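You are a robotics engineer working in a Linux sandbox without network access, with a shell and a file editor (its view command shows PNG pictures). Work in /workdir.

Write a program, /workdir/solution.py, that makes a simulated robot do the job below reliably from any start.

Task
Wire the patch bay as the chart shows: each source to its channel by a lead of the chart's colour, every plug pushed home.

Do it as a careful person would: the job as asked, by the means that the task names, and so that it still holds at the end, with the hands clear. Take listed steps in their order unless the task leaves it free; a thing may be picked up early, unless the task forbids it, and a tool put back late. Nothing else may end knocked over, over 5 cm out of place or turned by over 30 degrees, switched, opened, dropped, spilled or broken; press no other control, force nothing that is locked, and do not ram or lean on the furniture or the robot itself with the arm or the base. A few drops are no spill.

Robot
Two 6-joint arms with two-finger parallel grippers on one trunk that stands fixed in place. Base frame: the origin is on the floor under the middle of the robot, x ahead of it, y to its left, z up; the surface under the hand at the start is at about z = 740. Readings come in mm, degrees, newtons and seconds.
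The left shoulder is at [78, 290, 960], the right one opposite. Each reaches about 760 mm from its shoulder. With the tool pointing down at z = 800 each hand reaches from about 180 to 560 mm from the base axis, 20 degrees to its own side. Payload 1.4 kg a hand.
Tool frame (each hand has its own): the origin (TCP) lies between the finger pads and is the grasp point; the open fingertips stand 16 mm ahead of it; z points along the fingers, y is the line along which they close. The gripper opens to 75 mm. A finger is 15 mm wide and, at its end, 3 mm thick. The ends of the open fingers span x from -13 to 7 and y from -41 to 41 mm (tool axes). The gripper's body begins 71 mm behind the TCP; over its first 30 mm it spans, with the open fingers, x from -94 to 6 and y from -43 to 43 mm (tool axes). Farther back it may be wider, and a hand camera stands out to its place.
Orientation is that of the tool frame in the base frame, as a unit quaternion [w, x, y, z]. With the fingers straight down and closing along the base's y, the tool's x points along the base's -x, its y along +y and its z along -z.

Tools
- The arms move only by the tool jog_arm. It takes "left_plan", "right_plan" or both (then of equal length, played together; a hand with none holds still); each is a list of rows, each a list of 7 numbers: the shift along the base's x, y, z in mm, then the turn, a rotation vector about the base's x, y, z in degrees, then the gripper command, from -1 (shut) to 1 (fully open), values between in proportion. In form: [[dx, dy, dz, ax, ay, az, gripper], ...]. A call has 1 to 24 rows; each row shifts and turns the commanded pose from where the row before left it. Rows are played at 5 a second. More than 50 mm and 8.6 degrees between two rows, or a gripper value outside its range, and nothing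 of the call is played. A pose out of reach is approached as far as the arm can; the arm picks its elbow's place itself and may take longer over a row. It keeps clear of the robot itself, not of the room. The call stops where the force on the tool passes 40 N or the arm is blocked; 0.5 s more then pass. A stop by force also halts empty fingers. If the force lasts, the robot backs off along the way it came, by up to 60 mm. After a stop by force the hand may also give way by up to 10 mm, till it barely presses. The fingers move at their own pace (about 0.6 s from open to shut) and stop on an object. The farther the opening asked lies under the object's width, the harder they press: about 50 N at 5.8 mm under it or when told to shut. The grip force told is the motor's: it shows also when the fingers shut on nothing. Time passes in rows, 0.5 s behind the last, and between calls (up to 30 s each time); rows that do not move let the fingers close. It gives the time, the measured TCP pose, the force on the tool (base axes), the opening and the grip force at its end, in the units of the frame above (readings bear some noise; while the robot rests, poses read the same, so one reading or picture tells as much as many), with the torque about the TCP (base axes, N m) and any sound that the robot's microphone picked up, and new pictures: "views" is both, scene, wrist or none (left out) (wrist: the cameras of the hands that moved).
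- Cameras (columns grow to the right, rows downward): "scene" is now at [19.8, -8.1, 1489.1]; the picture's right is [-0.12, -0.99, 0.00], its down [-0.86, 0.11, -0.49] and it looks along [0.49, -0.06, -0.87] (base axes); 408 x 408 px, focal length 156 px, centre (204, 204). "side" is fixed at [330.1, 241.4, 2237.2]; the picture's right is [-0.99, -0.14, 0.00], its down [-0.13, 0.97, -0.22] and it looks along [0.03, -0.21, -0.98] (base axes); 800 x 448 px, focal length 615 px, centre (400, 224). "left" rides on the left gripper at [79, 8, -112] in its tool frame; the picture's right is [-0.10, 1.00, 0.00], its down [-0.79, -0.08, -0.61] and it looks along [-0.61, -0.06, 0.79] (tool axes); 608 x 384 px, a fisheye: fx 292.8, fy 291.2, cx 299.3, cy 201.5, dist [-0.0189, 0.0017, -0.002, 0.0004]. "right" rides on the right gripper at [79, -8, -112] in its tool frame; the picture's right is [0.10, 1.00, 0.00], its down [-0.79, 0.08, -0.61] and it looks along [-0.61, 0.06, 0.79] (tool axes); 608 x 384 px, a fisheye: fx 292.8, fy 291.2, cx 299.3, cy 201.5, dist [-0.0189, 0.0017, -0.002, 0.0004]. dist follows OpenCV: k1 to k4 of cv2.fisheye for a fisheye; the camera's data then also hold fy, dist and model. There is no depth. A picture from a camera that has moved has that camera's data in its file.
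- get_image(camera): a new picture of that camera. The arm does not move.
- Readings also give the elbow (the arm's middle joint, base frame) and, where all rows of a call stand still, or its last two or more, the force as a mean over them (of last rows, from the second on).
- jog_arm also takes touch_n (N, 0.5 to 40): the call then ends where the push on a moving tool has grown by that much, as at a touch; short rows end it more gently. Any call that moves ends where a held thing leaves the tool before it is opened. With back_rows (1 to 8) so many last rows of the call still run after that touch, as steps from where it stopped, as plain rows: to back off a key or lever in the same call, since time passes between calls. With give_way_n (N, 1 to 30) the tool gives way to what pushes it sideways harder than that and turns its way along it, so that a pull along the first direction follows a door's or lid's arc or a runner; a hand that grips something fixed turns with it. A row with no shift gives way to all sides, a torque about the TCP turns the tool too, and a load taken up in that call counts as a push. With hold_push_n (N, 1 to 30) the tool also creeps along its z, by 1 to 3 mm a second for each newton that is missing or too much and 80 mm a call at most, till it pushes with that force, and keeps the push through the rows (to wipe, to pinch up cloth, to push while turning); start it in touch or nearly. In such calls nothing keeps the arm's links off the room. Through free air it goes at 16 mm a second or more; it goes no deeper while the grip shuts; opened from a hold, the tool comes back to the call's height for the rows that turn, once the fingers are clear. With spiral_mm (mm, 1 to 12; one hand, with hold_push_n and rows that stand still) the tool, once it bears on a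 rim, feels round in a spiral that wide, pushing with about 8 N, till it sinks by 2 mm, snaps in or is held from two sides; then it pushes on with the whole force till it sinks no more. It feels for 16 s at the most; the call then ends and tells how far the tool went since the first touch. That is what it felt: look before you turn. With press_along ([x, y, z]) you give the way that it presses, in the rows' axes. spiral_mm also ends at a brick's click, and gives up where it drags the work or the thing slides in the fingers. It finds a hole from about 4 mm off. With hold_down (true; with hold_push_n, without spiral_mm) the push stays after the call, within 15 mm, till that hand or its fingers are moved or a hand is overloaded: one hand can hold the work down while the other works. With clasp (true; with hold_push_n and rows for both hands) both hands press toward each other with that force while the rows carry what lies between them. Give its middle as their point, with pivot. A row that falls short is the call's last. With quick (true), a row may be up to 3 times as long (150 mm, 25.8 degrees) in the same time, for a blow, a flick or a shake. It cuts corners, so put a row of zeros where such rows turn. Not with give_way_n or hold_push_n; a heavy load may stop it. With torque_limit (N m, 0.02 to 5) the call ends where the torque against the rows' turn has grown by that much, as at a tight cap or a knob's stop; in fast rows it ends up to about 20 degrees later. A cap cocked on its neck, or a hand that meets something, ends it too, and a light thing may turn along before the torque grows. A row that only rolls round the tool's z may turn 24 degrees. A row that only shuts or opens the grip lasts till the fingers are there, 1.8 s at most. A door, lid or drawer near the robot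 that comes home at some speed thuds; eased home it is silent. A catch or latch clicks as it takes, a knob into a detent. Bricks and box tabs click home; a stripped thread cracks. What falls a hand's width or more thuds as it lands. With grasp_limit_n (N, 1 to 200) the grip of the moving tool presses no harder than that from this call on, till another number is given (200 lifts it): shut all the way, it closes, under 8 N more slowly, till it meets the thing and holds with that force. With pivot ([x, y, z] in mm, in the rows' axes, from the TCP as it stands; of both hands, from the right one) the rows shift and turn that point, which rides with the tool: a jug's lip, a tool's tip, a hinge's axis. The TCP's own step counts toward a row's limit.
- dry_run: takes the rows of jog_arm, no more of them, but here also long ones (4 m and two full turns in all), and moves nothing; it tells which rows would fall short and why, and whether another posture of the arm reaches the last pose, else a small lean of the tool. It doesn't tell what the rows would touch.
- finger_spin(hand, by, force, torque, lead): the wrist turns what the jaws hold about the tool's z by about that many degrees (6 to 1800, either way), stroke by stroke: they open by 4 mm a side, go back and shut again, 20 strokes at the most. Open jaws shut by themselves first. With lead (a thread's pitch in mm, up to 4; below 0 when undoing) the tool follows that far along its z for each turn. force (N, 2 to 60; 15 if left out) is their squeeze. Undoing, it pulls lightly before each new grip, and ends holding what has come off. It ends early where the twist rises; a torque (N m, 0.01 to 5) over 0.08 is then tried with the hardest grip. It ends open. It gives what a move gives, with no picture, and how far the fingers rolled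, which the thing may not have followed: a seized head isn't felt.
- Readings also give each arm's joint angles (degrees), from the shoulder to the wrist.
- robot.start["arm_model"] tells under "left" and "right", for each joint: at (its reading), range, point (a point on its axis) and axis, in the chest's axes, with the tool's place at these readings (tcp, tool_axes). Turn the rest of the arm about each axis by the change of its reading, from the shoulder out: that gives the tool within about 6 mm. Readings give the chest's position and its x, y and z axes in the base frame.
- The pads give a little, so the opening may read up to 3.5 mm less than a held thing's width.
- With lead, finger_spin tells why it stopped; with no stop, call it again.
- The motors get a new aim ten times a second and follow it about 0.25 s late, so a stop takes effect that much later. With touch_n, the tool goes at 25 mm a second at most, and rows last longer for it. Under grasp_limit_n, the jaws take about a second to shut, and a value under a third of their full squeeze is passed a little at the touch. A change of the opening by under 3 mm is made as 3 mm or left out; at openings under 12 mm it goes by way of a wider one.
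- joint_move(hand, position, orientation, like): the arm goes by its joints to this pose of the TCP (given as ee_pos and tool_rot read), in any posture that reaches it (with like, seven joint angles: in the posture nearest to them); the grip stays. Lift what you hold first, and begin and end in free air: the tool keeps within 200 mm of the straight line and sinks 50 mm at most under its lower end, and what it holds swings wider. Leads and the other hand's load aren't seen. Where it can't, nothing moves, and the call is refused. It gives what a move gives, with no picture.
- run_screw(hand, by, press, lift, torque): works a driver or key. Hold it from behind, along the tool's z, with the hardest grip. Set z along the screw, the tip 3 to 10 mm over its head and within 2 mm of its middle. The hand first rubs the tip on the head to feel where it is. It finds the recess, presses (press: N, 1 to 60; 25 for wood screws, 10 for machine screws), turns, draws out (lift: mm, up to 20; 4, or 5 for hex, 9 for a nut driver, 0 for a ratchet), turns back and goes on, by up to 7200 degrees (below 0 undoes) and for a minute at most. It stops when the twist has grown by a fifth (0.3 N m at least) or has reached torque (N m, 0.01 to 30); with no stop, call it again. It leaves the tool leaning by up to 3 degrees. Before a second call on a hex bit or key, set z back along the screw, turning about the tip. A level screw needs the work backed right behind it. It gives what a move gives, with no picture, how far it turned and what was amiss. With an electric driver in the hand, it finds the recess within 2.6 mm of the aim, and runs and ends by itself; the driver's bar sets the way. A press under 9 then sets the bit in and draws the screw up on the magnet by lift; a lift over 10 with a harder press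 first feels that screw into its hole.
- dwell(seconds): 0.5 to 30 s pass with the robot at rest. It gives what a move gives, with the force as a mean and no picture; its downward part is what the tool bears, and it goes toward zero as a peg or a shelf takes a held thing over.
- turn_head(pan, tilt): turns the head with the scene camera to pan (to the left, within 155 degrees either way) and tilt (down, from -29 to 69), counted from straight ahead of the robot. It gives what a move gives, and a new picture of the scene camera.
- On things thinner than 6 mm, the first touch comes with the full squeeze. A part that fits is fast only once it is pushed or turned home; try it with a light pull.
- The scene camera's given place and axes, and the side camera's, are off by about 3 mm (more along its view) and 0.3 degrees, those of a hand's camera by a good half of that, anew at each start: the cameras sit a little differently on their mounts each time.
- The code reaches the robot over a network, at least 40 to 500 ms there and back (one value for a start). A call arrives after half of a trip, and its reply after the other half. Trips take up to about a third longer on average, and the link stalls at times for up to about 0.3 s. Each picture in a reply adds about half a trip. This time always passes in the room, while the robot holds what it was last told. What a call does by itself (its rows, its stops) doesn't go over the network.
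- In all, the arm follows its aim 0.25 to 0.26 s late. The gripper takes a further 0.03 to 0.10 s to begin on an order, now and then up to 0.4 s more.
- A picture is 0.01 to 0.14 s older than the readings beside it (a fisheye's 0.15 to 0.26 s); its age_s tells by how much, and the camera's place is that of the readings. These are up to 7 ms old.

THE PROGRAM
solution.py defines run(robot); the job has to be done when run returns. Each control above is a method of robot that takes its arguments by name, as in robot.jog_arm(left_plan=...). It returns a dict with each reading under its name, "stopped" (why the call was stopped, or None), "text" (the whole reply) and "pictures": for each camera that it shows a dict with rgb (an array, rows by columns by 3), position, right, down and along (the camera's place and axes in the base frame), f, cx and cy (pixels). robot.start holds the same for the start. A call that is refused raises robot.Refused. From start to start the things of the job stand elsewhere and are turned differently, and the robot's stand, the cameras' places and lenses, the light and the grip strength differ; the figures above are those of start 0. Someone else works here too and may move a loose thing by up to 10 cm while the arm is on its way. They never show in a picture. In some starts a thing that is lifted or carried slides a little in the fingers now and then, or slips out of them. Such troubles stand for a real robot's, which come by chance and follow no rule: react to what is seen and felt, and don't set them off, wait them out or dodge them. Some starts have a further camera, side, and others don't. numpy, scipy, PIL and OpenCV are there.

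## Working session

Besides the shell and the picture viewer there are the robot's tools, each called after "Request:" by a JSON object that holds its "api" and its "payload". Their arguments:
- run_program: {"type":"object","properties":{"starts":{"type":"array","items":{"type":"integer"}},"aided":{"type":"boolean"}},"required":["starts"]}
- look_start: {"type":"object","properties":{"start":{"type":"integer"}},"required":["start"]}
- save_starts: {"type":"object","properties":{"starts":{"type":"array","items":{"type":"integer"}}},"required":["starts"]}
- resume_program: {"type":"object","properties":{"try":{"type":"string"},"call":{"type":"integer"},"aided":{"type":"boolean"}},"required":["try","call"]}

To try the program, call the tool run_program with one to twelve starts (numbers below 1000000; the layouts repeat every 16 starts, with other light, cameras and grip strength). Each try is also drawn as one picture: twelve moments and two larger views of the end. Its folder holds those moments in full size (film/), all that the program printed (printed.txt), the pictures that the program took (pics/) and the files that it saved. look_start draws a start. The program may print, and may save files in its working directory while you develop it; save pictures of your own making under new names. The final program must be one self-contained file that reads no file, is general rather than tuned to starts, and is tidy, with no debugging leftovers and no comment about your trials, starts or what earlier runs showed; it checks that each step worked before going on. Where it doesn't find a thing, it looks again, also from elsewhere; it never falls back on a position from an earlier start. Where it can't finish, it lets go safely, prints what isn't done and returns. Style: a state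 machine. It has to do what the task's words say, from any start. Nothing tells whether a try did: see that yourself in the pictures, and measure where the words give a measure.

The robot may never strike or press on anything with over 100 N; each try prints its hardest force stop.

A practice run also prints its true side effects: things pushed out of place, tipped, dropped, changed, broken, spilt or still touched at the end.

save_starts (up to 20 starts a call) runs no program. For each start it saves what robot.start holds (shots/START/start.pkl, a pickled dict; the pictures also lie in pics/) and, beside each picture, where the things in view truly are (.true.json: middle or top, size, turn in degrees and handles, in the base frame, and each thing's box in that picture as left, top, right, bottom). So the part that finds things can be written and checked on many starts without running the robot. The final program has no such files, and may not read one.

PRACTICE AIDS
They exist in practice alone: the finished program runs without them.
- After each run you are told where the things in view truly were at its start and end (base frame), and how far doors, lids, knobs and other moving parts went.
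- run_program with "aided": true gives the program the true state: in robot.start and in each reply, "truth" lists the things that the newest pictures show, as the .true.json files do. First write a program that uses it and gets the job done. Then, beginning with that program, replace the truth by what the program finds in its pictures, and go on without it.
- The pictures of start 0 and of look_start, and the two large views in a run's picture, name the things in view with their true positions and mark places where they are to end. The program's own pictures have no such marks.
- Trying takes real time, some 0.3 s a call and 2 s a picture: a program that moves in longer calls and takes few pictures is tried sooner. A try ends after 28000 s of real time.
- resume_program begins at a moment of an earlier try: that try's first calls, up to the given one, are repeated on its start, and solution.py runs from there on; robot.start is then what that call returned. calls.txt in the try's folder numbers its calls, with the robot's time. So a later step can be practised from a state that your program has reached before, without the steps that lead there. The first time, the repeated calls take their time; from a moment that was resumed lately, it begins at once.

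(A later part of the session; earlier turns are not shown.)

```bash
cd /workdir && cat src/c_plug.py src/e_table.py src/g_grip.py
```

```text
# ---------------------------------------------------------------------------
# Plugs: outline fit
# ---------------------------------------------------------------------------

def outline(eye, centre, axis, ends, radii, count):
    """Closed outline, as seen from eye, of cones given by arrays of centres and axes.

    Gives the points and, for each, how far round it lies from the side facing the eye.
    """
    offset = eye - centre
    level = np.sum(offset * axis, -1, keepdims=True)
    across = offset - level * axis
    distance = np.maximum(np.linalg.norm(across, axis=-1, keepdims=True), max(radii) + 0.5)
    near = unit(across)
    side = np.cross(axis, near)
    limb = np.arccos(np.mean(radii) / distance)
    arc = np.linspace(1, -1, count + 2)[1:-1]
    run = np.linspace(0, 1, count)
    rear = np.where(level < ends[0], np.pi - arc * (np.pi - limb), arc * limb)
    front = np.where(level > ends[1], np.pi + arc * (np.pi - limb), -arc * limb)
    angle = np.concatenate([rear, -limb + 0 * run, front, limb + 0 * run], -1)
    share = np.concatenate([0 * run, run, 0 * run + 1, run[::-1]])
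    station = ends[0] + share * (ends[1] - ends[0])
    radius = radii[0] + share * (radii[1] - radii[0])
    spokes = np.cos(angle)[..., None] * near[..., None, :] + np.sin(angle)[..., None] * side[..., None, :]
    return centre[..., None, :] + station[:, None] * axis[..., None, :] + radius[:, None] * spokes, angle


def outward(uv):
    """Outward normals of closed pixel outlines."""
    tangent = np.roll(uv, -1, -2) - np.roll(uv, 1, -2)
    normal = unit(np.stack([tangent[..., 1], -tangent[..., 0]], -1))
    sense = np.sum(normal * (uv - uv.mean(-2, keepdims=True)), (-1, -2), keepdims=True)
    return normal * np.sign(sense)


def plug_edges(view, centre, axis, count):
    """Pixels, normals (leading out of the colour) and weights of the outlines of body, black boot and cord's start."""
    eye, half, end = view.camera.origin, PLUG_HALF - 0.5, -PLUG_HALF - BOOT_LENGTH
    behind = np.sum((eye - centre) * axis, -1, keepdims=True) < 0
    body, angle = outline(eye, centre, axis, (-half, half), (PLUG_RADIUS - 0.2,) * 2, count)
    boot, _ = outline(eye, centre, axis, (end, -PLUG_HALF), BOOT_RADII[::-1], count // 2)
    cord, _ = outline(eye, centre, axis, (end - 3, end), (CORD_RADIUS,) * 2, count // 2)
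    body, boot, cord = map(view.project, (body, boot, cord))
    weights = [1.0 * (np.cos(angle) > -0.7), behind * np.repeat([0.0, 0.6, 0.6, 0.6], count // 2),
               behind * np.repeat([0.0, 0.7, 2.0, 0.7], count // 2)]
    return (np.concatenate([body, boot, cord], -2), np.concatenate([outward(body), -outward(boot), outward(cord)], -2),
            np.concatenate(weights, -1))


def edge_strength(view, colour, uv, normal, reach):
    """How sharply the plug's colour ends at the pixels of an outline."""
    chroma = view.chroma(colour)
    return np.maximum(sample(chroma, uv - reach * normal) - sample(chroma, uv + reach * normal), 0) / 80


class Plug:
    """A plug's body centre and the direction of its pin."""

    def __init__(self, colour, centre, axis, quality=0.0):
        self.colour, self.centre, self.axis, self.quality = colour, np.array(centre, float), unit(axis), quality

    @property
    def tip(self):
        return self.centre + (PLUG_HALF + PIN_LENGTH) * self.axis

    @property
    def boot(self):
        return self.centre - (PLUG_HALF + BOOT_LENGTH) * self.axis

    @property
    def yaw(self):
        return yaw_of(self.axis)

    def gap(self, other):
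        return float(np.linalg.norm(self.centre - other.centre))

    def moved(self, frame):
        return Plug(self.colour, frame(self.centre), frame.axes @ self.axis, self.quality)


def fit_plug(view, guess, across, spread, search=None):
    """Fit a plug's outline to the picture.

    The five unknowns are shifts along the axis, along `across` and square to both (mm), and
    swings of the axis toward those two (degrees). `spread` is how far each may plausibly be
    from the guess; `search` gives, for each, the values to try first.
    """
    colour = guess.colour
    side = unit(across - np.dot(across, guess.axis) * guess.axis)
    frame = np.array([guess.axis, side, np.cross(guess.axis, side)])
    spread = np.array(spread, float)

    def pose(x):
        return guess.centre + x[..., :3] @ frame, unit(guess.axis + np.radians(x[..., 3:]) @ frame[1:])

    def refine(x):
        count, quality = 14, 0.0
        for reach in (3.0, 2.0, 1.5, 1.5, 1.25):
            uv, normal, weight = plug_edges(view, *pose(x + np.vstack([np.zeros(5), 0.1 * np.eye(5)])), count)
            slope = (np.sum((uv[1:] - uv[0]) * normal[0], -1) / 0.1).T
            offsets = np.arange(-reach, reach + 0.01, 0.25)
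            strength = edge_strength(view, colour, uv[0] + offsets[:, None, None] * normal[0], normal[0], 1.0)
            peak = strength.max(0)
            crest = np.maximum(strength - 0.75 * peak, 0) + 1e-9
            error = offsets @ crest / crest.sum(0)
            hidden = weight[0] * ~view.open_to(colour, uv[0])
            usable = (weight[0] - hidden) * view.shows(uv[0])
            trust = usable * np.minimum(peak / 0.2, 1) / (1 + (error / (0.5 * reach)) ** 2) / 0.5 ** 2
            hessian = slope.T @ (slope * trust[:, None]) + np.diag(spread ** -2)
            x = x + np.linalg.solve(hessian, slope.T @ (trust * error) - x / spread ** 2)
            quality = np.sum(usable * np.minimum(peak / 0.15, 1) * np.exp(-error ** 2) + 0.35 * hidden) / weight[0].sum()
        return quality - 0.005 * np.sum((x / spread) ** 2), quality, x

    def score(trials):
        uv, normal, weight = plug_edges(view, *pose(trials), 6)
        strength = np.sqrt(edge_strength(view, colour, uv, normal, 2.0)) * view.open_to(colour, uv)
        return np.sum(weight * strength, -1) / weight.sum(-1) - 0.003 * np.sum((trials / spread) ** 2, -1)

    starts = np.zeros((1, 5))
    if search is not None:
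        starts = np.array(list(itertools.product(*search)), float)
        scores = np.concatenate([score(batch) for batch in np.array_split(starts, len(starts) // 4000 + 1)])
        starts = starts[np.argsort(-scores)[:3]]
    _, quality, best = max(map(refine, starts), key=lambda result: result[0])
    return Plug(colour, *pose(best), quality)


# ---------------------------------------------------------------------------
# What lies on the table
# ---------------------------------------------------------------------------

def in_bay(bay, point):
    x, y, _ = bay.inverse(point)
    return x > 0 and abs(y) < BAY_LENGTH / 2


def bay_hides(bay, eye, points):
    """Which points lie in, or from the eye behind, the bay and the plugs that stand out of it."""
    eye, points = bay.inverse(eye), bay.inverse(points)
    hidden = np.zeros(points.shape[:-1], bool)
    for low, high in (((0, -BAY_LENGTH / 2, -10), (400, BAY_LENGTH / 2, BAY_HEIGHT)),
                      ((-2 * PLUG_HALF, JACKS[-1, 1], ROW_HEIGHTS[1]), (0, JACKS[0, 1], ROW_HEIGHTS[0]))):
        ends = (np.array([low, high]) - eye) / (points - eye + 1e-6)[..., None, :]
        hidden |= ends.min(-2).max(-1) < np.minimum(ends.max(-2).min(-1), 1)
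    return hidden


def table_shows(view, bay, points, slant=60.0):
    """Which points of the table the picture shows, and steeply enough."""
    steep = unit(view.camera.origin - points)[..., 2] > np.cos(np.radians(slant))
    return steep & view.clear(view.project(points)) & ~bay_hides(bay, view.camera.origin, points)


def tint(view, colour):
    """How clearly each pixel has a lead's colour rather than the table's, from 0 to 1."""
    if "tint " + colour not in view.layers:
        layer = view.layer(colour)
        small = np.clip(cv2.resize(layer, None, fx=0.25, fy=0.25, interpolation=cv2.INTER_AREA) * 255, 12, 255)
        table = cv2.resize(cv2.medianBlur(small.astype(np.uint8), 21), layer.shape[::-1]) / np.float32(255)
        view.layers["tint " + colour] = np.clip((layer - table - 0.03) / 0.25, 0, 1)
    return view.layers["tint " + colour]


def strands(view, colour):
    """How clearly each pixel belongs to something narrow of a lead's colour, from 0 to 1."""
    if "strands " + colour not in view.layers:
        layer = view.layer(colour)
        around = cv2.medianBlur(np.clip(layer * 160 + 100, 0, 255).astype(np.uint8), 19) / np.float32(160) - 100 / 160
        contrast = np.minimum(layer - around - 0.02, 2 * layer + 0.25 * (colour == "blue"))
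        view.layers["strands " + colour] = np.clip(contrast / 0.22, 0, 1) * view.layers["clear"]
    return view.layers["strands " + colour]


def lying_plug(view, guess, search=None):
    """Fit a plug that lies on the table."""
    return fit_plug(view, guess, np.cross(UP, guess.axis), (8, 8, 0.3, 15, 3), search)


def boot_evidence(view, plug):
    """Above zero if the black boot and the cord show behind the plug rather than before it."""
    def darkest(sense):
        points = plug.centre + sense * np.outer([20.5, 23, 25.5], plug.axis)
        return np.log(sample(view.layer("grey"), view.project(points)).mean() + 10)

    def cord(sense):
        points = (plug.centre - 2 * UP + sense * np.array([33, 37, 41, 45])[:, None, None] * plug.axis
                  + np.outer(np.arange(-5, 6), np.cross(UP, plug.axis)))
        return sample(strands(view, plug.colour), view.project(points)).max(1).mean()

    return darkest(1) - darkest(-1) + 1.5 * (cord(-1) - cord(1))


def find_plugs(view, bay, slant=60.0):
    """The plugs that a picture shows lying on the table."""
    step, eye = 1.5, view.camera.origin
    reach = (eye[2] - TABLE_Z) * np.tan(np.radians(slant))
    xs, ys = np.arange(max(eye[0] - reach, 200), min(eye[0] + reach, 800), step), eye[1] + np.arange(-reach, reach, step)
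    grid = np.stack(np.meshgrid(xs, ys, TABLE_Z + PLUG_RADIUS), -1)[:, :, 0]
    uv, shown = view.project(grid), table_shows(view, bay, grid, slant)
    x, y = np.meshgrid(*[np.arange(-18, 19) * step] * 2)
    yaws, plugs = np.arange(0, 180, 15), []
    for colour in COLOURS:
        image, scores = sample(tint(view, colour), uv) * shown, []
        for c, s, _ in map(heading, yaws):
            along, across = np.abs(c * x + s * y), np.abs(c * y - s * x)
            body, ends = (along < 15) & (across < 5.5), (along > 19) & (along < 26) & (across < 6)
            scores.append(cv2.filter2D(image, -1, body / body.sum() - 0.3 * ends / ends.sum()))
        score, best = np.max(scores, 0), np.argmax(scores, 0)
        for _ in range(12):
            at = np.unravel_index(score.argmax(), score.shape)
            if score[at] < 0.45:
                break
            plug = Plug(colour, grid[at], heading(yaws[best[at]]))
            plug = lying_plug(view, plug)
            evidence = boot_evidence(view, plug)
            plug = lying_plug(view, Plug(colour, plug.centre, plug.axis * np.sign(evidence)))
            offset = grid - grid[at]
            along = offset @ heading(yaws[best[at]])
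            score[(np.abs(along) < 26) & (np.sum(offset ** 2, -1) - along ** 2 < 11 ** 2)] = 0
            whole = table_shows(view, bay, plug.centre + np.outer([-20, 20], plug.axis), slant + 3).all()
            if whole and plug.quality > 0.6 and abs(evidence) > 0.25 and not any(plug.gap(other) < 10 for other in plugs):
                plugs.append(plug)
    return [plug for plug in plugs if not in_bay(bay, plug.boot - 45 * plug.axis)]      # those are in jacks, seen end for end


def trace_cord(view, plug):
    """Follow a plug's cord over the table, as far as a cord is long."""
    step, bends = 9.0, np.arange(-36, 37, 6.0)
    own = strands(view, plug.colour)
    cover = 0.4 * np.max([strands(view, colour) for colour in COLOURS] + [1 - view.layers["clear"]], 0)
    image = cv2.GaussianBlur(np.maximum(own, cover), (0, 0), 0.7)
    paths, yaws, scores = plug.boot[None, None], np.array([plug.yaw + 180]), np.zeros(1)
    for count in range(int(CORD_LENGTH / step)):
        yaws = yaws[:, None] + bends
        stride = step * np.stack([np.cos(np.radians(yaws)), np.sin(np.radians(yaws)), 0 * yaws - 0.18 * (count < 3)], -1)
        points = paths[:, None, None, -1] + stride[:, :, None] * np.array([[0.33], [0.67], [1.0]])
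        gains = sample(image, view.project(points)).mean(-1) - 0.25 * (bends / 36) ** 2
        scores, ends = (scores[:, None] + gains).ravel(), points[:, :, -1].reshape(-1, 3)
        order = np.argsort(-scores)[:400]
        _, distinct = np.unique(np.column_stack([ends[order, :2] // 3, yaws.ravel()[order] // 12]), axis=0, return_index=True)
        keep = order[np.sort(distinct)[:60]]
        paths = np.concatenate([paths[keep // len(bends)], ends[keep, None]], 1)
        yaws, scores = yaws.ravel()[keep], scores[keep]
    return paths[0], sample(own, view.project(paths[0]))


class Lead:
    """A lead as it lies or will lie: its plugs on the table, points along its cord, and the jack that holds one end."""

    def __init__(self, colour, plugs, cord=NOWHERE, jack=None, slant=0.0):
        self.colour, self.plugs, self.cord, self.jack, self.slant = colour, plugs, cord, jack, slant

    @property
    def plug_points(self):
        return np.reshape([np.linspace(plug.boot, plug.tip, 9) for plug in self.plugs], (-1, 3))

    @property
    def points(self):
        return np.vstack([self.cord, self.plug_points])

    def has(self, plug, reach=28.0):
        return self.colour == plug.colour and any(plug.gap(own) < reach for own in self.plugs)

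    def matches(self, other):
        """Whether two sightings are of one lead; what was seen aslant is placed less surely."""
        return any(self.has(plug, 58.0 if max(self.slant, other.slant) > 40 else 28.0) for plug in other.plugs)


def find_leads(view, bay):
    """The leads in a picture; a plug whose cord doesn't lead to another makes a lead by itself."""
    plugs = find_plugs(view, bay)
    traces = [trace_cord(view, plug) for plug in plugs]

    def miss(a, b):
        path, strength = traces[a]
        return np.linalg.norm(path[-3:] - plugs[b].boot, axis=1).min() + 60 * max(0.6 - strength.mean(), 0)

    def slant(members):
        return max(np.degrees(np.arccos(unit(view.camera.origin - plug.centre)[2])) for plug in members)

    pairs = sorted((min(miss(a, b), miss(b, a)), a, b) for a, b in itertools.combinations(range(len(plugs)), 2)
                   if plugs[a].colour == plugs[b].colour)
    leads, free = [], set(range(len(plugs)))
    for distance, a, b in pairs:
        if distance < 32 and {a, b} <= free:
            free -= {a, b}
            members = [plugs[a], plugs[b]]
            leads.append(Lead(plugs[a].colour, members, traces[a if miss(a, b) < miss(b, a) else b][0], slant=slant(members)))
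    for a in free:
        path, strength = traces[a]
        seen = np.argmax(np.cumsum(strength - 0.5)) + 1
        if seen >= 3:
            leads.append(Lead(plugs[a].colour, [plugs[a]], path[:seen], slant=slant([plugs[a]])))
    return leads


# ---------------------------------------------------------------------------
# Grips, and the room that a hand needs
# ---------------------------------------------------------------------------

PLUGGING_TILT = 42.0                # the hand leans back over the cord, so that it can push
MOST_TILT = 48.0                    # further back, the gripper's body meets the table
FINGER_ENDS = np.array([(x, y, 16.0) for x in (-13, 7) for y in (-10, 10)])
HAND = np.array(
    [(x, side * half, z) for side in (-1, 0, 1) for z, half, front, back in (
        (16, 17, -13, 7), (-15, 26, -42, 7), (-48, 38, -73, 7), (-71, 45, -94, 6), (-110, 52, -94, 6), (-200, 52, -94, 0))
     for x in np.linspace(front, back, 4)]
    + [(x, y, z) for x in (40, 75, 103) for y in (-32, 0, 32) for z in (-135, -95)], float)


class Grip:
    """How the hand stands to a plug that lies on the table; with a swing, the plug turns as the fingers shut.

    The fingers take it by its body, or so far forward or back of that that they take its pin or its boot.
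    """

    def __init__(self, tilt, roll, swing, forward=0.0):
        self.tilt, self.roll, self.swing, self.forward = tilt, roll, swing, forward
        self.widths = (1.5, 14.5) if forward else (10.0, 14.5)
        self.askew = abs(wrap(2 * swing) / 2)
        self.opening = 14 + 14 / np.cos(np.radians(self.askew)) + 20 * np.tan(np.radians(self.askew))
        self.cost = (roll / 11) ** 2 + (self.askew / 26) ** 2
        axes = attitude(swing, tilt, roll)
        depth = ((FINGER_ENDS @ axes.T)[:, 2].min() + PLUG_RADIUS) / np.cos(np.radians(roll))
        ahead = np.array([9, 3, 7]) @ np.cos(np.radians([90 - tilt, tilt, swing]))
        self.tool = Frame([forward, 0, 0] - turn([0, 0, swing]) @ turn([roll, 0, 0]) @ [ahead, 0, depth], axes)

    def on(self, plug):
        return Frame(plug.centre, turn([0, 0, plug.yaw])) @ self.tool

    def held(self, colour):
        """Where the plug will sit in the tool's frame."""
        return Plug(colour, np.zeros(3), heading(self.swing + 180 * (abs(self.swing) > 90))).moved(self.tool.inverse)


SWINGS = range(-50, 51, 10)
PLUGGING_GRIPS = sorted((Grip(PLUGGING_TILT, roll, swing) for roll in range(-14, 15, 7) for swing in SWINGS),
                        key=lambda grip: grip.cost)
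PLAIN_GRIPS = sorted((Grip(tilt, roll, wrap(swing + flip)) for tilt in (20, 5, 35, MOST_TILT) for flip in (0, 180)
                      for roll in range(-28, 29, 7) for swing in SWINGS), key=lambda grip: grip.cost)
DRAGGING_GRIPS = [Grip(grip.tilt, grip.roll, grip.swing, forward) for grip in PLAIN_GRIPS for forward in (38, -20)]
USUAL_HOLD = PLUGGING_GRIPS[0].held("red")
# Where a plug is, in the tool's frame, when the fingers stand just behind its body.
REAR_HOLD = Plug("red", [PLUG_HALF + 21, 0, 1.5], heading(0)).moved(Frame(np.zeros(3), attitude(0, PLUGGING_TILT)).inverse)


def pose_for(held, goal, roll=0.0):
    """The tool pose that brings a held plug to a goal, with the hand leaning right by a roll about the plug."""
    def axes(axis, side):
        side = unit(side - axis * (side @ axis))
        return np.column_stack([axis, side, np.cross(axis, side)])

    rotation = max((axes(goal.axis, sense * np.cross(UP, goal.axis)) @ axes(held.axis, np.array([0.0, 1, 0])).T
                    for sense in (1, -1)), key=lambda rotation: -rotation[2, 2])
    rotation = turn(roll * goal.axis) @ rotation
    return Frame(goal.centre - rotation @ held.centre, rotation)


def bite(held):
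    """How far the fingers' ends reach past a held plug's axis."""
    return ((FINGER_ENDS - held.centre) @ unit(UP - held.axis * held.axis[2])).max()


def hanging_tip(held, axes):
    """Where, from the TCP, the tip of a held lead's other plug hangs."""
    radius, leaving = 55.0, -axes @ held.axis
    rise = np.arcsin(leaving[2])
    drop = CORD_LENGTH + radius * (np.cos(rise) - np.pi / 2 - rise) + BOOT_LENGTH + 2 * PLUG_HALF + PIN_LENGTH
    return axes @ held.boot + (48 + 16 * leaving[2]) * unit(leaving * [1, 1, 0]) - drop * UP


def cord_between(first, second):
    """Points along a cord that joins two plugs in one bow."""
    t = np.linspace(0, 1, 28)[:, None]
    for handle in range(210, 0, -10):
        inner = [(plug.boot - handle * plug.axis) * [1, 1, 0] + TABLE_Z * UP for plug in (first, second)]
        curve = (1 - t) ** 3 * first.boot + 3 * t * (1 - t) * ((1 - t) * inner[0] + t * inner[1]) + t ** 3 * second.boot
        if np.linalg.norm(np.diff(curve, axis=0), axis=1).sum() < CORD_LENGTH:
            break
    return curve


def bow_behind(plug, bend, tightness):
    """The cord and the other plug of a lead that lies behind a plug, a little slack, in a bow of so many degrees.

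    With a tightness of one the bow is even; with two it is done halfway along the cord.
    """
    steps = np.array([heading(plug.yaw + 180 + min(share, 1) * bend) for share in np.linspace(0, tightness, 25)])
    cord = plug.boot + np.cumsum(steps, 0) * (CORD_LENGTH - 20) / len(steps)
    return cord, Plug(plug.colour, cord[-1] + (BOOT_LENGTH + PLUG_HALF) * steps[-1], steps[-1])


def box_clearance(points, boxes):
    """How far points keep from boxes (pairs of corners); below zero inside."""
    beyond = np.maximum(boxes[:, 0] - points[..., None, :], points[..., None, :] - boxes[:, 1])
    return np.where(beyond.max(-1) > 0, np.linalg.norm(np.maximum(beyond, 0), axis=-1), beyond.max(-1)).min(-1)


def finger_clearance(plug, grip, points):
    """How far points on the table keep from the place where the open fingers come down."""
    local = (points - plug.centre) @ turn([0, 0, plug.yaw + grip.swing])
    half = grip.opening / 2 + 4
    return box_clearance(local, np.array([[[-18, -half, -50], [12, half, 50]]])).min(initial=99.0)
```

```bash
cd /workdir && cat src/h_cell.py work/dev.py work/ed.py work/mk.py
```

```text
# ---------------------------------------------------------------------------
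# The work place: both arms, and what they have seen of it
# ---------------------------------------------------------------------------

class Cell:
    """Moves the arms about without hitting anything and keeps track of the bay."""

    SAFE_Z = TABLE_Z + 165.0
    # Camera places in the bay's frame, where along the front each looks, and the hand's roll.
    BAY_VIEWS = {
        "right": (((-200, -130, 165), -110, 0), ((-230, -270, 220), -40, 12), ((-250, 40, 300), -70, -12),
                  ((-200, 90, 165), 100, 0)),
        "left": (((-230, 320, 220), 80, -12), ((-230, 370, 180), 60, 8), ((-250, 210, 300), 130, 12),
                 ((-200, 150, 165), 110, 0))}

    def __init__(self, robot):
        self.left, self.right = Arm(robot, "left"), Arm(robot, "right")
        self.left.fellow, self.right.fellow = self.arms = (self.right, self.left)
        self.panel = Panel()
        self.bay = Frame([480.0, -100.0, TABLE_Z], np.eye(3))
        self.aside = set()
        self.leads = []             # what lies on the table
        self.filled = {}            # the colour of the plug in each jack that has one

    def obstacles(self, jacks=()):
        """Boxes, in the bay's frame, round the bay, the chart, the plugs in their jacks and those to come."""
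        boxes = [((0, -BAY_LENGTH / 2, -20), (BAY_DEPTH, BAY_LENGTH / 2, BAY_HEIGHT)),
                 ((125, -218, -20), (380, 240, 170)), ((180, -218, -20), (380, 240, 345))]
        return np.array(boxes + [((-62, y - 8, -20), (0, y + 8, z + 8)) for _, y, z in JACKS[[*self.filled, *jacks]]], float)

    def hand_clearance(self, pose, jacks=()):
        """How far a hand in a pose keeps from the obstacles."""
        return box_clearance((self.bay.inverse @ pose)(HAND), self.obstacles(jacks)).min()

    def travel(self, arm, pose, height=SAFE_Z, alone=True, **options):
        """Go to a pose over the top of things, and round the front of the chart."""
        if alone:
            self.step_aside(arm.fellow)
        self.aside.discard(arm.hand)

        def exit_from(end):
            x, y, z = end.origin
            limit = self.bay([-40, 0, 0])[0]
            return [Frame([stop, y, max(z, height)], end.axes) for stop in ([x, limit] if x > limit else [x])]

        near = np.linalg.norm((pose.origin - arm.pose.origin)[:2]) < 60
        stops = exit_from(arm.pose)[:1] + exit_from(pose)[:1] if near else exit_from(arm.pose) + exit_from(pose)[::-1]
        if arm.adrift:
            arm.follow(stops[0])
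            arm.restate_aim()
        arm.move(*stops, pose, **options)

    @staticmethod
    def rest_pose(arm):
        return Frame([300, arm.side * 480, 1010], attitude(arm.side * 15, 15))

    def step_aside(self, arm):
        if arm.hand not in self.aside:
            self.travel(arm, self.rest_pose(arm), alone=False, rest=0)
            self.aside.add(arm.hand)

    @staticmethod
    def gaze(camera, target, roll=0.0):
        """A tool pose that puts the camera at a place and shows the target just clear of the fingertips."""
        ray = np.asarray(target, float) - camera
        axes = attitude(yaw_of(ray), np.degrees(np.arctan2(np.hypot(*ray[:2]), -ray[2])) - 17.0, roll)
        return Frame(camera - axes @ CAMERA, axes)

    def look_from(self, arm, pose):
        """A picture from a pose, with the fingers shut; None if the pose is out of reach."""
        if arm.solve(pose) is None:
            return None
        self.travel(arm, pose, look=True, opening=1.0)
        return arm.view

    def find_bay(self):
        """Look for the bay's front from several places until both its ends show."""
        for arm, y, z in ((self.right, -130, 980), (self.right, -250, 1020), (self.left, 60, 1000), (self.right, -60, 900)):
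            view = self.look_from(arm, self.gaze(np.array([215.0, y, z]), [480, y, TABLE_Z + 40]))
            if view is None:
                continue
            guesses = self.panel.search(view, Frame([480, y, TABLE_Z], np.eye(3)), range(-120, 121, 15),
                                        range(-20, 21, 5), (-5, -2.5, 0, 2.5, 5), (42, 240))
            bay, agreeing = self.panel.best_fit(view, guesses[:6])
            columns = np.round([patch[1] / JACK_PITCH - 0.5 for patch in self.panel.patches])[agreeing]
            if len(agreeing) >= 12 and columns.min() <= 0 and columns.max() >= COLUMNS - 1:
                self.bay = upright(bay)
                return
        raise Setback("the patch bay wasn't found")

    def calibrate(self):
        """Look at the bay from many poses, to learn its front and the arms' true joint angles."""
        sightings, views = [], []
        for arm in self.arms:
            for camera, along, roll in self.BAY_VIEWS[arm.hand]:
                view = self.look_from(arm, self.gaze(self.bay(camera), self.bay([0, along, 50]), roll))
                if view is None:
                    continue
                guesses = self.panel.search(view, self.bay, range(-30, 31, 15), (-6, -3, 0, 3, 6), (-4, -2, 0, 2, 4), (42, 60))
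                bay, agreeing = self.panel.best_fit(view, guesses[:4])
                if len(agreeing) >= 8:
                    sightings.append((arm, arm.joints - arm.offsets, arm.pose.inverse @ bay))
                    views.append((view, bay))
        if min(sum(sighting[0] is arm for sighting in sightings) for arm in self.arms) < 2:
            raise Setback("the bay's front showed in too few pictures")
        self.bay, misses = calibrate(self.arms, sightings, self.bay)
        if np.median(misses) > 8 or np.sum(misses > 20) > 1:
            raise Setback("the pictures of the bay disagree")
        self.panel.learn([pair for pair, miss in zip(views, misses) if miss < 20])
        return misses

    def chart_views(self):
        for arm, camera in ((self.right, (-170, -20, 400)), (self.right, (-130, -110, 370)), (self.left, (-150, 190, 400))):
            view = self.look_from(arm, self.gaze(self.bay(camera), self.bay([200, 0, 260])))
            if view is not None:
                yield view

    def survey(self, point, arm=None, yaw=0.0, height=310.0):
        """Look at the table round a point, as steeply from above as an arm allows, and note what lies there."""
        arms = sorted(self.arms, key=lambda other: (other is not arm, -other.side * point[1]))
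        for tilts, arm, share in itertools.product(((-10, -5, 0, 5), (10, 15, 20, 25, 30)), arms, (0.0, 0.5, 1.0)):
            for tilt in tilts:
                facing = yaw + share * (arm.radial(point) - yaw)
                camera = point * [1, 1, 0] + (TABLE_Z + height) * UP - height * np.tan(np.radians(tilt + 16)) * heading(facing)
                axes = attitude(facing, tilt)
                pose = Frame(camera - axes @ CAMERA, axes)
                if self.hand_clearance(pose) > 30 and self.look_from(arm, pose) is not None:
                    self.note(arm.view)
                    return

    def note(self, view):
        """Bring the list of leads up to date with a picture."""
        def missing(plug):
            around = plug.centre + 35 * np.array([heading(yaw) for yaw in range(0, 360, 45)])
            return table_shows(view, self.bay, around, 48.0).all() and not any(lead.has(plug) for lead in seen)

        seen = [lead for lead in find_leads(view, self.bay) if lead.slant < 52]
        self.leads = [lead for lead in self.leads if lead.jack is not None or not any(map(missing, lead.plugs))]
        for lead in seen:
            same = [old for old in self.leads if old not in seen and old.matches(lead)]
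            if not any(old.jack is not None or len(old.plugs) > len(lead.plugs) or old.slant + 12 < lead.slant > 40
                       for old in same):
                self.leads = [old for old in self.leads if old not in same] + [lead]

    def half_plugged(self, jack, plug):
        """The lead that runs from a jack to a plug on the table."""
        return Lead(plug.colour, [plug], cord_between(plug, jack_plug(self.bay, jack, plug.colour)), jack)

    def loop(self, wire):
        """The lead of a finished wire."""
        return Lead(wire.colour, [], cord_between(*(jack_plug(self.bay, jack, wire.colour) for jack in wire.jacks)))

# ===== development harness =====
import pickle,time,sys,types,base64,zlib,traceback,builtins
np.set_printoptions(precision=1,suppress=True,linewidth=220)
_F=open('out.txt','w'); LOG=[]; CALL=[0]; NOW=[0.0]; _LF=open('log.pkl','wb')
_T0=time.time(); CAP=[4200,30]
def say(*a): _F.write('[%d %.0fs] '%(CALL[0],NOW[0])+' '.join(map(str,a))+'\n'); _F.flush()
_NP=[0]
def print(*a):
    say('PRINT',*a); _NP[0]+=1
    if _NP[0]<6 or str(a[0]).startswith(('Not done','The bay')): builtins.print(CALL[0],str(a[0])[:200])
_m=types.ModuleType('sol'); sys.modules['sol']=_m
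def _pack(v):
    d=dict(v.__dict__); d['rgb']=cv2.imencode('.jpg',v.rgb,[cv2.IMWRITE_JPEG_QUALITY,97,cv2.IMWRITE_JPEG_SAMPLING_FACTOR,cv2.IMWRITE_JPEG_SAMPLING_FACTOR_444])[1].tobytes()
    d['layers']={'clear':cv2.imencode('.png',v.layers['clear'].astype(np.uint8))[1].tobytes()}; return d
def _unpack(v,d):
    v.__dict__.update(d); v.rgb=cv2.imdecode(np.frombuffer(d['rgb'],np.uint8),1); v.layers={'clear':cv2.imdecode(np.frombuffer(d['layers']['clear'],np.uint8),0).astype(np.float32)}
View.__getstate__=_pack; View.__setstate__=_unpack
Arm.__getstate__=lambda s:{k:v for k,v in s.__dict__.items() if k!='robot'}
for _k,_v in list(globals().items()):
    if isinstance(_v,type) and (_v.__module__==__name__ or _k in('State','Wire','Hold','Move','Stance')): _v.__module__='sol'; setattr(_m,_k,_v)
def record(kind,**k): pickle.dump(dict(k,kind=kind,call=CALL[0],t=NOW[0]),_LF); _LF.flush()
_take=Arm.take; _send=Arm.send; SENDER=[None]
def send(s,*a): SENDER[0]=s; return _send(s,*a)
Arm.send=send
_ra=Arm.restate_aim
def restate_aim(s): SENDER[0]=s; a=s.adrift; c=s.cut_short; n=CALL[0]; _ra(s); a and say('SYNC',s.hand,c,'refused'*(n==CALL[0]))
Arm.restate_aim=restate_aim
def take(s,reply):
    aim=s.aim; _take(s,reply)
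    if s is not SENDER[0]: return
    CALL[0]+=1; NOW[0]=reply['t']
    who=[f.name for f in traceback.extract_stack()[:-1] if f.name not in ('play','run','<module>','take','wrapped','send','_run_code','_run_module_as_main')][-4:]
    F=reply.get(s.hand+'_mean force',reply[s.hand+'_wrist_force'])
    extra=[l for l in reply['text'].split('\n') if l.split(':')[0] not in reply or 'sound' in l or 'reach' in l]
    pic=s.hand in reply['pictures']
    say(' ',s.hand[0],'/'.join(who),s.pose.origin,angles_of(s.pose.axes),'lag',aim-s.reading,'F',F,'w',s.width,'PIC'*pic,reply['stopped'] or '',extra or '')
    record('call',hand=s.hand,who=who,aim=aim,reading=s.reading,pose=s.pose,F=F,width=s.width,view=s.view if pic else None,mount=s.mount,truth=reply.get('truth'))
Arm.take=take
def snapshot(obj): record('state',blob=zlib.compress(pickle.dumps(obj)))

def _wrap(cls,name,f):
    old=getattr(cls,name)
    def wrapped(self,*a,**k):
        r=old(self,*a,**k); f(self,r,*a); return r
    setattr(cls,name,wrapped)
def hs(p):
    q=p.moved(PLUGGING_GRIPS[0].tool); return '%s pitch %.1f yaw %.1f q %.2f'%(q.centre,np.degrees(np.arcsin(q.axis[2])),q.yaw,p.quality)
def ls(l): return l.colour[0]+('' if l.jack is None else '@%d'%l.jack)+'/'.join('(%d,%d,%d)'%(*p.centre[:2],p.yaw) for p in l.plugs)
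_wrap(Fitter,'tip_place',lambda s,r,arm,j:say('TIP',j,r,'held',hs(arm.held),'dir',100*(s.seen_bay.axes.T@arm.pose.axes@arm.held.axis)[1:],'bay',s.seen_bay([0,0,50]),'%.1f'%yaw_of(s.seen_bay.axes[:,0])))
_wrap(Fitter,'pick',lambda s,r,arm,p,g,*a:say('PICKED',p.colour,p.centre,round(p.yaw),(g.tilt,g.roll,g.swing),'w',arm.width,hs(arm.held),'bite %.1f'%bite(arm.held)))
_wrap(Fitter,'depth_seen',lambda s,r,v,j,c:say('DEPTH',j,r))
_wrap(Cell,'note',lambda s,r,v:say('LEADS',' '.join(map(ls,s.leads))))

def jn(j): return 'UL'[j//9]+str(j%9+1)
def bp(s,p): return '(%d,%d,%d)'%(*s.bay.inverse(p.centre)[:2],wrap(p.yaw-yaw_of(s.bay.axes[:,0])))
def _state(name):
    old=getattr(Job,name)
    def wrapped(s):
        if name in('plan_state','unplug_state','enter_state','check_state','inspect_state','recover_state','search_state'): snapshot(s)
        if name=='plan_state' and (NOW[0]>CAP[0] or s.setbacks>CAP[1]): say('CAPPED'); return State.FINISH
        t=time.process_time(); say('STATE',name); r=old(s)
        if name=='plan_state' and r is State.PICK:
            m=s.current; h=m.hold
            say('MOVE',jn(m.stance.jack)+m.stance.arm.hand[0]+'%+d'%m.stance.roll,h.arm.hand,m.lead.colour,'SHIFT'*s.shifting,'from',bp(s,h.plug),'grip',(h.grip.tilt,h.grip.roll,h.grip.swing),'cost %.1f'%h.cost,'land '+bp(s,m.landing) if m.landing else '','cpu %.1f'%(time.process_time()-t))
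        if name=='read_chart_state': say('CHART',s.chart,s.bay.origin,yaw_of(s.bay.axes[:,0]))
        return r
    setattr(Job,name,wrapped)
for _n in [n for n in dir(Job) if n.endswith('_state')]: _state(_n)
_wrap(Job,'find_mate_state',lambda s,r:say('MATE',jn(s.lone_jack),r.name,[bp(s,l.plugs[0]) for l in s.leads if l.jack==s.lone_jack]))
_fh=Fitter.fit_held
def _fit_held(arm):
    r=_fh(arm)
    if traceback.extract_stack()[-2].name=='pick': say('BOTTOM',hs(r),'slid %.1f'%((r.centre-arm.gripped.centre)@arm.gripped.axis))
    return r
Fitter.fit_held=staticmethod(_fit_held)
def run(robot):
    try:
        if 'RESUME' in globals():
            job=pickle.loads(zlib.decompress(base64.b64decode(RESUME)))
            for a in job.arms: a.robot=robot
        else: job=Job(robot)
        job.run(); say('END bay',job.bay.origin,job.seen_bay.origin,'setbacks',job.setbacks,'real',time.time()-_T0,'cpu',time.process_time(),time.ctime(_T0)); snapshot(job)
    except Exception: say('CRASH',traceback.format_exc()[-1500:]); builtins.print('CRASH')
_bl=Planner.best_layout; LAID=[None]
def best_layout(s,*a):
    r=_bl(s,*a); LAID[0]=r[1]; return r
Planner.best_layout=best_layout
def _laid(s,r):
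    laid=LAID[0]; seen=[p for l in s.leads if l.colour==laid.colour for p in l.plugs]; g=s.current.hold.grip
    say('LAID',s.arm.hand[0],(g.tilt,g.roll,int(g.swing)),'bend %d'%wrap(laid.plugs[-1].yaw-laid.plugs[0].yaw-180),*[bp(s,p)+'>'+(bp(s,min(seen,key=p.gap)) if seen else '()') for p in laid.plugs])
_wrap(Job,'shift_state',_laid)
def sub(f,a,b,n=1):
    s=open(f).read(); assert s.count(a)>=1,(f,a); open(f,'w').write(s.replace(a,b,n))
def between(f,a,b,new):
    s=open(f).read(); i=s.index(a); j=s.index(b,i) if b else len(s); open(f,'w').write(s[:i]+new+s[j:])
A,B,C,D,E_,F,G,H,I,J,K=['/workdir/src/'+n+'.py' for n in 'a_base b_arm c_plug d_bay e_table f_chart g_grip h_cell i_fitter j_plan k_job'.split()]
import sys,pickle,glob,base64
s=''.join(open(f).read() for f in sorted(glob.glob('/workdir/src/[a-y]_*.py')))
s+=open('/workdir/work/dev.py').read()
for f in sys.argv[1:]:
    if ':' in f:
        name,call=f.split(':'); g={}; exec(open('/workdir/work/dbg.py').read(),g)
        r=[r for r in g['load'](name) if r['kind']=='state' and r['call']<=int(call)][-1]; print('resume at call',r['call'])
        s+='\nRESUME=%r\nCALL[0]=%d\n'%(base64.b64encode(r['blob']),r['call'])
    else: s+=open(f).read()
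open('/workdir/solution.py','w').write(s); print('built',len(s))
```

```bash
cd /workdir && cat work/t103.py; cat work/dbg.py; timeout 250 python3 work/t103.py 031 2>&1 | tail -50; cat work/t98.py
```

```text
import sys,re,glob,collections,numpy as np
np.set_printoptions(precision=1,suppress=True,linewidth=200)
S=collections.defaultdict(list); H=[]
for run in sys.argv[1:]:
  for d in sorted(glob.glob('/workdir/runs/%s_*'%run)):
    st=None; last=None; F=None; k_=0; sh=None; D=None
    for l in open(d+'/out.txt'):
        m=re.match(r'\[(\d+) (\d+)s\] +(\S+) ?(.*)',l)
        if not m: continue
        c,t,k,r=m.groups()
        if k=='MOVE': st=r.split()[0]; roll=int(st[3:])
        elif k=='STATE':
            k_=0
            if r=='shove_state': sh=[d[-8:],c,st,D,[]]; H.append(sh)
            elif r in('plan_state','regrip_state'): sh=None
        elif k in 'lr' and ('seat/press' in r or 'shove/press' in r) and 'stopped' not in r:
            f=-np.array(eval(re.search(r'F (\[.*?\])',r)[1])); ang=[float(x) for x in re.findall(r'\[(.*?)\]',r)[1].split()]
            a=np.radians(ang[0]); f=np.array([f[0]*np.cos(a)+f[1]*np.sin(a),-f[0]*np.sin(a)+f[1]*np.cos(a),f[2]]); a=np.radians(roll)
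            F=np.array([f[0],f[1]*np.cos(a)+f[2]*np.sin(a),-f[1]*np.sin(a)+f[2]*np.cos(a)]); k_+=1
            if 'shove' in r: sh[4].append(F); F=None
        elif k=='TIP':
            dep=float(r.split('[')[1].split()[0])
            if F is not None: S[st[2:] if roll in(0,47,-47) else 'x',min(k_,3),'moved' if dep-last>4 else 'stall' if dep<29 else 'home'].append(F)
            last=dep; F=None
        elif k=='DEPTH' and 'None' not in r:
            D=float(r.split()[1])
            if sh: sh[5:]=[D]
for key in sorted(S):
    if key[0]!='x' and len(S[key])>2: print(key,len(S[key]),np.mean(S[key],0),np.std(S[key],0))
for s in sorted(H,key=lambda s:s[-1]):
    if len(s[4])>1 and s[-1]<30.1: print(*s[:3],'%.1f>%.1f'%(s[3],s[5]),*np.round(s[4][1:]).astype(int))
import sys,pickle,glob,time,types,zlib,os
src=''.join(open(f).read() for f in sorted(glob.glob('/workdir/src/[a-y]_*.py')))
exec(compile(src,'sol','exec'))
np.set_printoptions(precision=2,suppress=True,linewidth=200)
_m=types.ModuleType('sol'); sys.modules['sol']=_m; _m.__dict__.update(globals())
def _unpack(v,d):
    v.__dict__.update(d); v.rgb=cv2.imdecode(np.frombuffer(d['rgb'],np.uint8),1); v.layers={'clear':cv2.imdecode(np.frombuffer(d['layers']['clear'],np.uint8),0).astype(np.float32)}
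View.__setstate__=_unpack
def load(run,calls=None):
    d=run if '/' in run else glob.glob(f'/workdir/runs/{run}*')[0]; f=open(d+'/log.pkl','rb')
    while True:
        try: r=pickle.load(f)
        except Exception: return
        if calls is None or r['call'] in calls: yield r
def state(run,call=10**9): return pickle.loads(zlib.decompress([r['blob'] for r in load(run) if r['kind']=='state' and r['call']<=call][-1]))
def qmat(q): return Rotation.from_quat([q[1],q[2],q[3],q[0]]).as_matrix()
def draw(view,plug,size=50,k=5,label=None):
    uv,n,w=plug_edges(view,plug.centre,plug.axis,14); c=np.round(view.project(plug.centre)).astype(int)
    big=cv2.copyMakeBorder(view.rgb,200,200,200,200,0); c=np.clip(c,-100,[700,480])
    im=cv2.resize(big[200+c[1]-size:200+c[1]+size,200+c[0]-size:200+c[0]+size],None,fx=k,fy=k,interpolation=cv2.INTER_CUBIC)
    im=(255*(im/255.)**0.7).astype(np.uint8)
    pin,_=outline(view.camera.origin,plug.centre,plug.axis,(17,47),(3.2,3.2),6)
    for p,ww in list(zip(uv,w))+[(p,-1) for p in view.project(pin)]:
        if ww: cv2.circle(im,tuple(np.round((p-c+size+0.5)*k-0.5).astype(int).tolist()),1,(0,255,0) if ww>0 else (255,0,255),-1)
    im=im[::-1,::-1].copy()
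    if label: cv2.putText(im,label,(3,14),0,0.5,(0,255,255),1)
    return im
def upright_pic(view,label='',k=1.0):
    im=cv2.resize(view.rgb[::-1,::-1],None,fx=k,fy=k,interpolation=cv2.INTER_AREA if k<1 else cv2.INTER_CUBIC); cv2.putText(im,str(label),(3,16),0,0.55,(0,255,255),2); return im
def sheet(ims,cols,name='/workdir/work/m.png'):
    ims=list(ims)
    while len(ims)%cols: ims.append(np.zeros_like(ims[0]))
    cv2.imwrite(name,np.vstack([np.hstack(ims[i:i+cols]) for i in range(0,len(ims),cols)])[...,::-1])
('l+0', 1, 'moved') 51 [11.4  0.5  2. ] [1.4 2.2 2. ]
('l+0', 2, 'home') 14 [20.2  0.  -1.3] [1.6 2.5 0.7]
('l+0', 2, 'moved') 37 [17.9  0.3  0.7] [2.  2.8 1.8]
('l+0', 3, 'home') 24 [21.7  1.  -1.5] [2.7 3.3 1.6]
('l+0', 3, 'moved') 4 [20.   0.7  0.1] [0.7 2.9 1.7]
('l-47', 1, 'moved') 23 [13.2 -0.3  0.6] [2.2 0.7 1.6]
('l-47', 2, 'moved') 17 [20.9  0.2  0.7] [3.7 1.  1.6]
('l-47', 2, 'stall') 5 [25.   0.5 -2.5] [2.8 1.7 2.5]
('l-47', 3, 'home') 24 [27.2  0.6 -3.2] [3.6 1.2 2.8]
('l-47', 3, 'moved') 4 [20.4  0.8  1.8] [3.  0.5 0.3]
('l-47', 3, 'stall') 3 [31.2 -1.3 -6.6] [2.8 2.4 3.9]
('r+0', 1, 'moved') 108 [11.6 -2.3  1.4] [1.6 1.5 1.8]
('r+0', 1, 'stall') 5 [15.1 -0.4 -2.2] [1.4 0.9 1.6]
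('r+0', 2, 'home') 19 [20.3 -2.8 -2.1] [1.9 2.2 2. ]
('r+0', 2, 'moved') 82 [17.3 -1.8  1.7] [1.4 1.5 1.8]
('r+0', 2, 'stall') 13 [19.  -1.1  1. ] [1.6 0.4 1.4]
('r+0', 3, 'home') 92 [21.3 -1.6 -0.9] [1.9 1.7 1.3]
('r+0', 3, 'moved') 20 [16.8 -1.7  1. ] [2.8 1.3 2.7]
('r+0', 3, 'stall') 26 [19.4 -1.   0.8] [2.9 1.1 1.1]
('r+47', 1, 'moved') 25 [13.8 -0.8  1.7] [1.5 0.6 2.2]
('r+47', 2, 'home') 6 [22.9 -1.5 -0. ] [3.6 0.3 1.4]
('r+47', 2, 'moved') 13 [21.  -1.   1.2] [2.  0.6 2.3]
('r+47', 2, 'stall') 5 [26.2 -1.3 -2. ] [4.2 0.8 1.8]
('r+47', 3, 'home') 22 [25.9 -0.9 -2.6] [4.3 0.9 2.5]
('r+47', 3, 'stall') 3 [32.7 -1.3 -4.5] [1.8 0.3 0.9]
('r-47', 1, 'moved') 3 [12.8 -1.4 -1. ] [1.7 0.9 0.4]
start966 90 L5r+0 21.0>20.1 [21 -1 -6] [24  0 -5] [27  0 -6]
start973 114 U9r+0 23.4>22.5 [20  0 -2] [26  2 -6] [31  0 -6]
start964 734 L8r+0 25.0>24.1 [21  1 -6] [24  0 -5] [25  1 -4]
start969 89 L6r+0 25.1>24.2 [20  1 -5] [24  1 -6] [26 -1 -5]
start964 236 U7r+0 26.3>27.2 [10  1 -2]
start964 133 L5l-47 28.4>28.5 [ 25   0 -14] [ 31  -3 -18]
start971 478 U6r+0 23.4>29.2 [18  1 -3] [24  1 -6] [23  1  1]
start962 744 L9r+47 27.1>29.9 [19 -2 -6] [24 -2 -6] [28 -1 -6]
start966 163 L6r+0 25.2>30.0 [19  0 -4] [21  0 -1] [24  0 -3]
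start962 546 L2l-47 26.5>30.0 [19  1 -6] [22  2 -3] [31  2 -6]
start975 520 L7r+47 26.7>30.1 [18 -1 -4] [22 -2 -3] [32 -3 -6]
start967 351 L7r+47 28.5>30.1 [18 -3 -3] [24 -4 -3] [29 -3 -3]
exec(open('/workdir/work/dbg.py').read())
def jn(j): return 'UL'[j//9]+str(j%9+1)
def sn(job,s): return jn(s.jack)+s.arm.hand[0]+('%+d'%s.roll if s.roll else '')+'!'*(len(s.tight&set(job.filled))==2)
for d in sorted(glob.glob('/workdir/runs/030_*'))[int(sys.argv[1])::2]:
    for r in load(d):
        if r['kind']=='state' and r['call']>17:
            job=pickle.loads(zlib.decompress(r['blob']))
            if job.state is State.PLAN: break
    for cc in (0,2.5,5):
        job=pickle.loads(zlib.decompress(r['blob'])); job.known_stances={}; Planner.CRAMPED_COST=cc; out=[]; c0=None
        while job.wires_with(0):
            m=job.first_move(); c0=c0 or m.cost
            out.append(('S' if m.hold.grip is None else '')+sn(job,m.stance)); w=job.wire_of(m.stance.jack); job.filled[m.stance.jack]=w.colour
            job.leads=[l for l in job.leads if l is not m.lead]
            m2=job.second_move(job.half_plugged(m.stance.jack,m.landing)); out[-1]+='>'+sn(job,m2.stance); job.filled[m2.stance.jack]=w.colour
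        print(d[-3:],cc,'%.1f'%c0,' '.join(out),flush=True)
```

```bash
cd /workdir && grep -n "STATE\|PRINT\|MOVE\|CAPPED" runs/031_start962/out.txt | awk -F'[[ ]' '$2>=750' | cut -c1-170 | head -70; grep -n "pull\|back_off" runs/031_start962/out.txt | cut -c1-220
```

```text
1172:[762 2090s] STATE check_state
1178:[765 2097s] STATE plan_state
1179:[765 2097s] STATE plan_state
1180:[765 2097s] STATE plan_state
1181:[765 2097s] STATE plan_state
1182:[765 2097s] STATE inspect_state
1247:[777 2141s] PRINT Not done: channel 9 lacks its yellow plug
1124:[723 1988s]   l pull/hold_bay/restate_aim/restate_aim [ 295.9  481.8 1004.5] [14.9 13.2  0.1] lag [-0.2  0.8 -1.2  0.6  0.2 -0.3] F [-3.3, -3.3, -3.0] w 0.0   
1126:[724 1993s]   l pull/hold_bay/move/follow [546.5 -58.4 888.8] [-67.6  39.3  -0.4] lag [ 0.2  1.5 -0.9  0.5  0.4  0.5] F [-9.1, 6.6, -1.2] w 0.0   
1127:[725 1995s]   l pull/hold_bay/move/follow [548.7 -64.3 856.9] [-68.4  41.3  -0.8] lag [ 0.3  1.7  1.9 -1.2  0.1 -0.6] F [4.4, -1.0, 7.6] w 0.0   
1128:[726 1997s]   l unplug_state/pull/hold_bay/press [548.9 -64.5 849.8] [-69.   41.3  -0.5] lag [-0.2  9.6  4.6 12.9  4.1 -0.2] F [1.3, -1.1, 21.4] w 0.0   
1129:[727 2001s]   r unplug_state/pull/press [ 441.9 -267.6  823. ] [-5.3 43.3 -1. ] lag [-0.1 -0.6  0.7  8.1 -0.5 -0.2] F [9.0, 1.1, -1.1] w 12.2   
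1130:[728 2005s]   r unplug_state/pull/press [ 436.2 -265.7  822.8] [-5.7 43.7 -0.6] lag [ 0.  -0.5  1.2 10.4 -0.5 -0.4] F [11.3, 0.9, -1.9] w 12.2   
1131:[729 2008s]   r unplug_state/pull/press [ 430.1 -263.7  823.1] [-6.2 43.9 -0.1] lag [ 0.3 -0.5  1.9 12.7 -0.5 -0.5] F [14.8, 1.2, -3.7] w 12.2   
1132:[730 2012s]   r unplug_state/pull/press [ 423.5 -260.9  823.1] [-6.6 44.   0.5] lag [ 0.3 -0.6  2.6 14.9 -0.9 -0.8] F [17.7, 0.6, -11.5] w 12.2   
1133:[731 2016s]   r unplug_state/pull/press [ 412.4 -257.5  823.4] [-7.1 43.3  1.2] lag [ 0.4 -0.   3.  15.9 -0.7 -1.1] F [16.7, 0.7, -9.3] w 12.2   
1134:[732 2018s]   r unplug_state/pull/let_go_bay/relax [ 416.  -258.6  825.9] [-6.4 44.3  0.5] lag [ 0.1 -0.   0.1  0.9 -0.4 -0. ] F [3.2, 1.2, -6.1] w 12.2   
1135:[733 2019s]   r unplug_state/pull/let_go_bay/relax [ 415.1 -258.2  825.1] [-5.5 44.   0.4] lag [ 0.1  0.  -0.1  0.2  0.1  0.1] F [4.0, 0.6, -3.7] w 12.2   
1136:[734 2021s]   l unplug_state/pull/let_go_bay/relax [544.9 -65.3 859.8] [-69.7  42.   -1.6] lag [-0.   0.7  0.1  1.   0.4 -0.2] F [-1.1, 1.4, 4.5] w 0.0   
1137:[735 2022s]   l unplug_state/pull/let_go_bay/relax [545.2 -63.4 858.7] [-70.2  41.7  -1.2] lag [ 0.1  0.1 -0.   0.1  0.2  0. ] F [0.5, 0.2, 2.0] w 0.0   
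1138:[736 2027s]   l pull/let_go_bay/move/follow [ 297.1  481.  1005.1] [15.1 13.8 -0.5] lag [-0.1  1.1 -1.4  0.8  0.7 -0.3] F [-3.9, -3.6, -3.1] w 0.0   
1139:[737 2030s]   r unplug_state/back_off/follow [ 390.  -253.8  883.2] [-7.3 44.8  1.8] lag [-0.3 -1.9 -2.   3.2  0.7 -0.6] F [-0.2, -0.6, -0.1] w 0.0  stopped in row 7 (right hand): the held thing left the tool; the c
```

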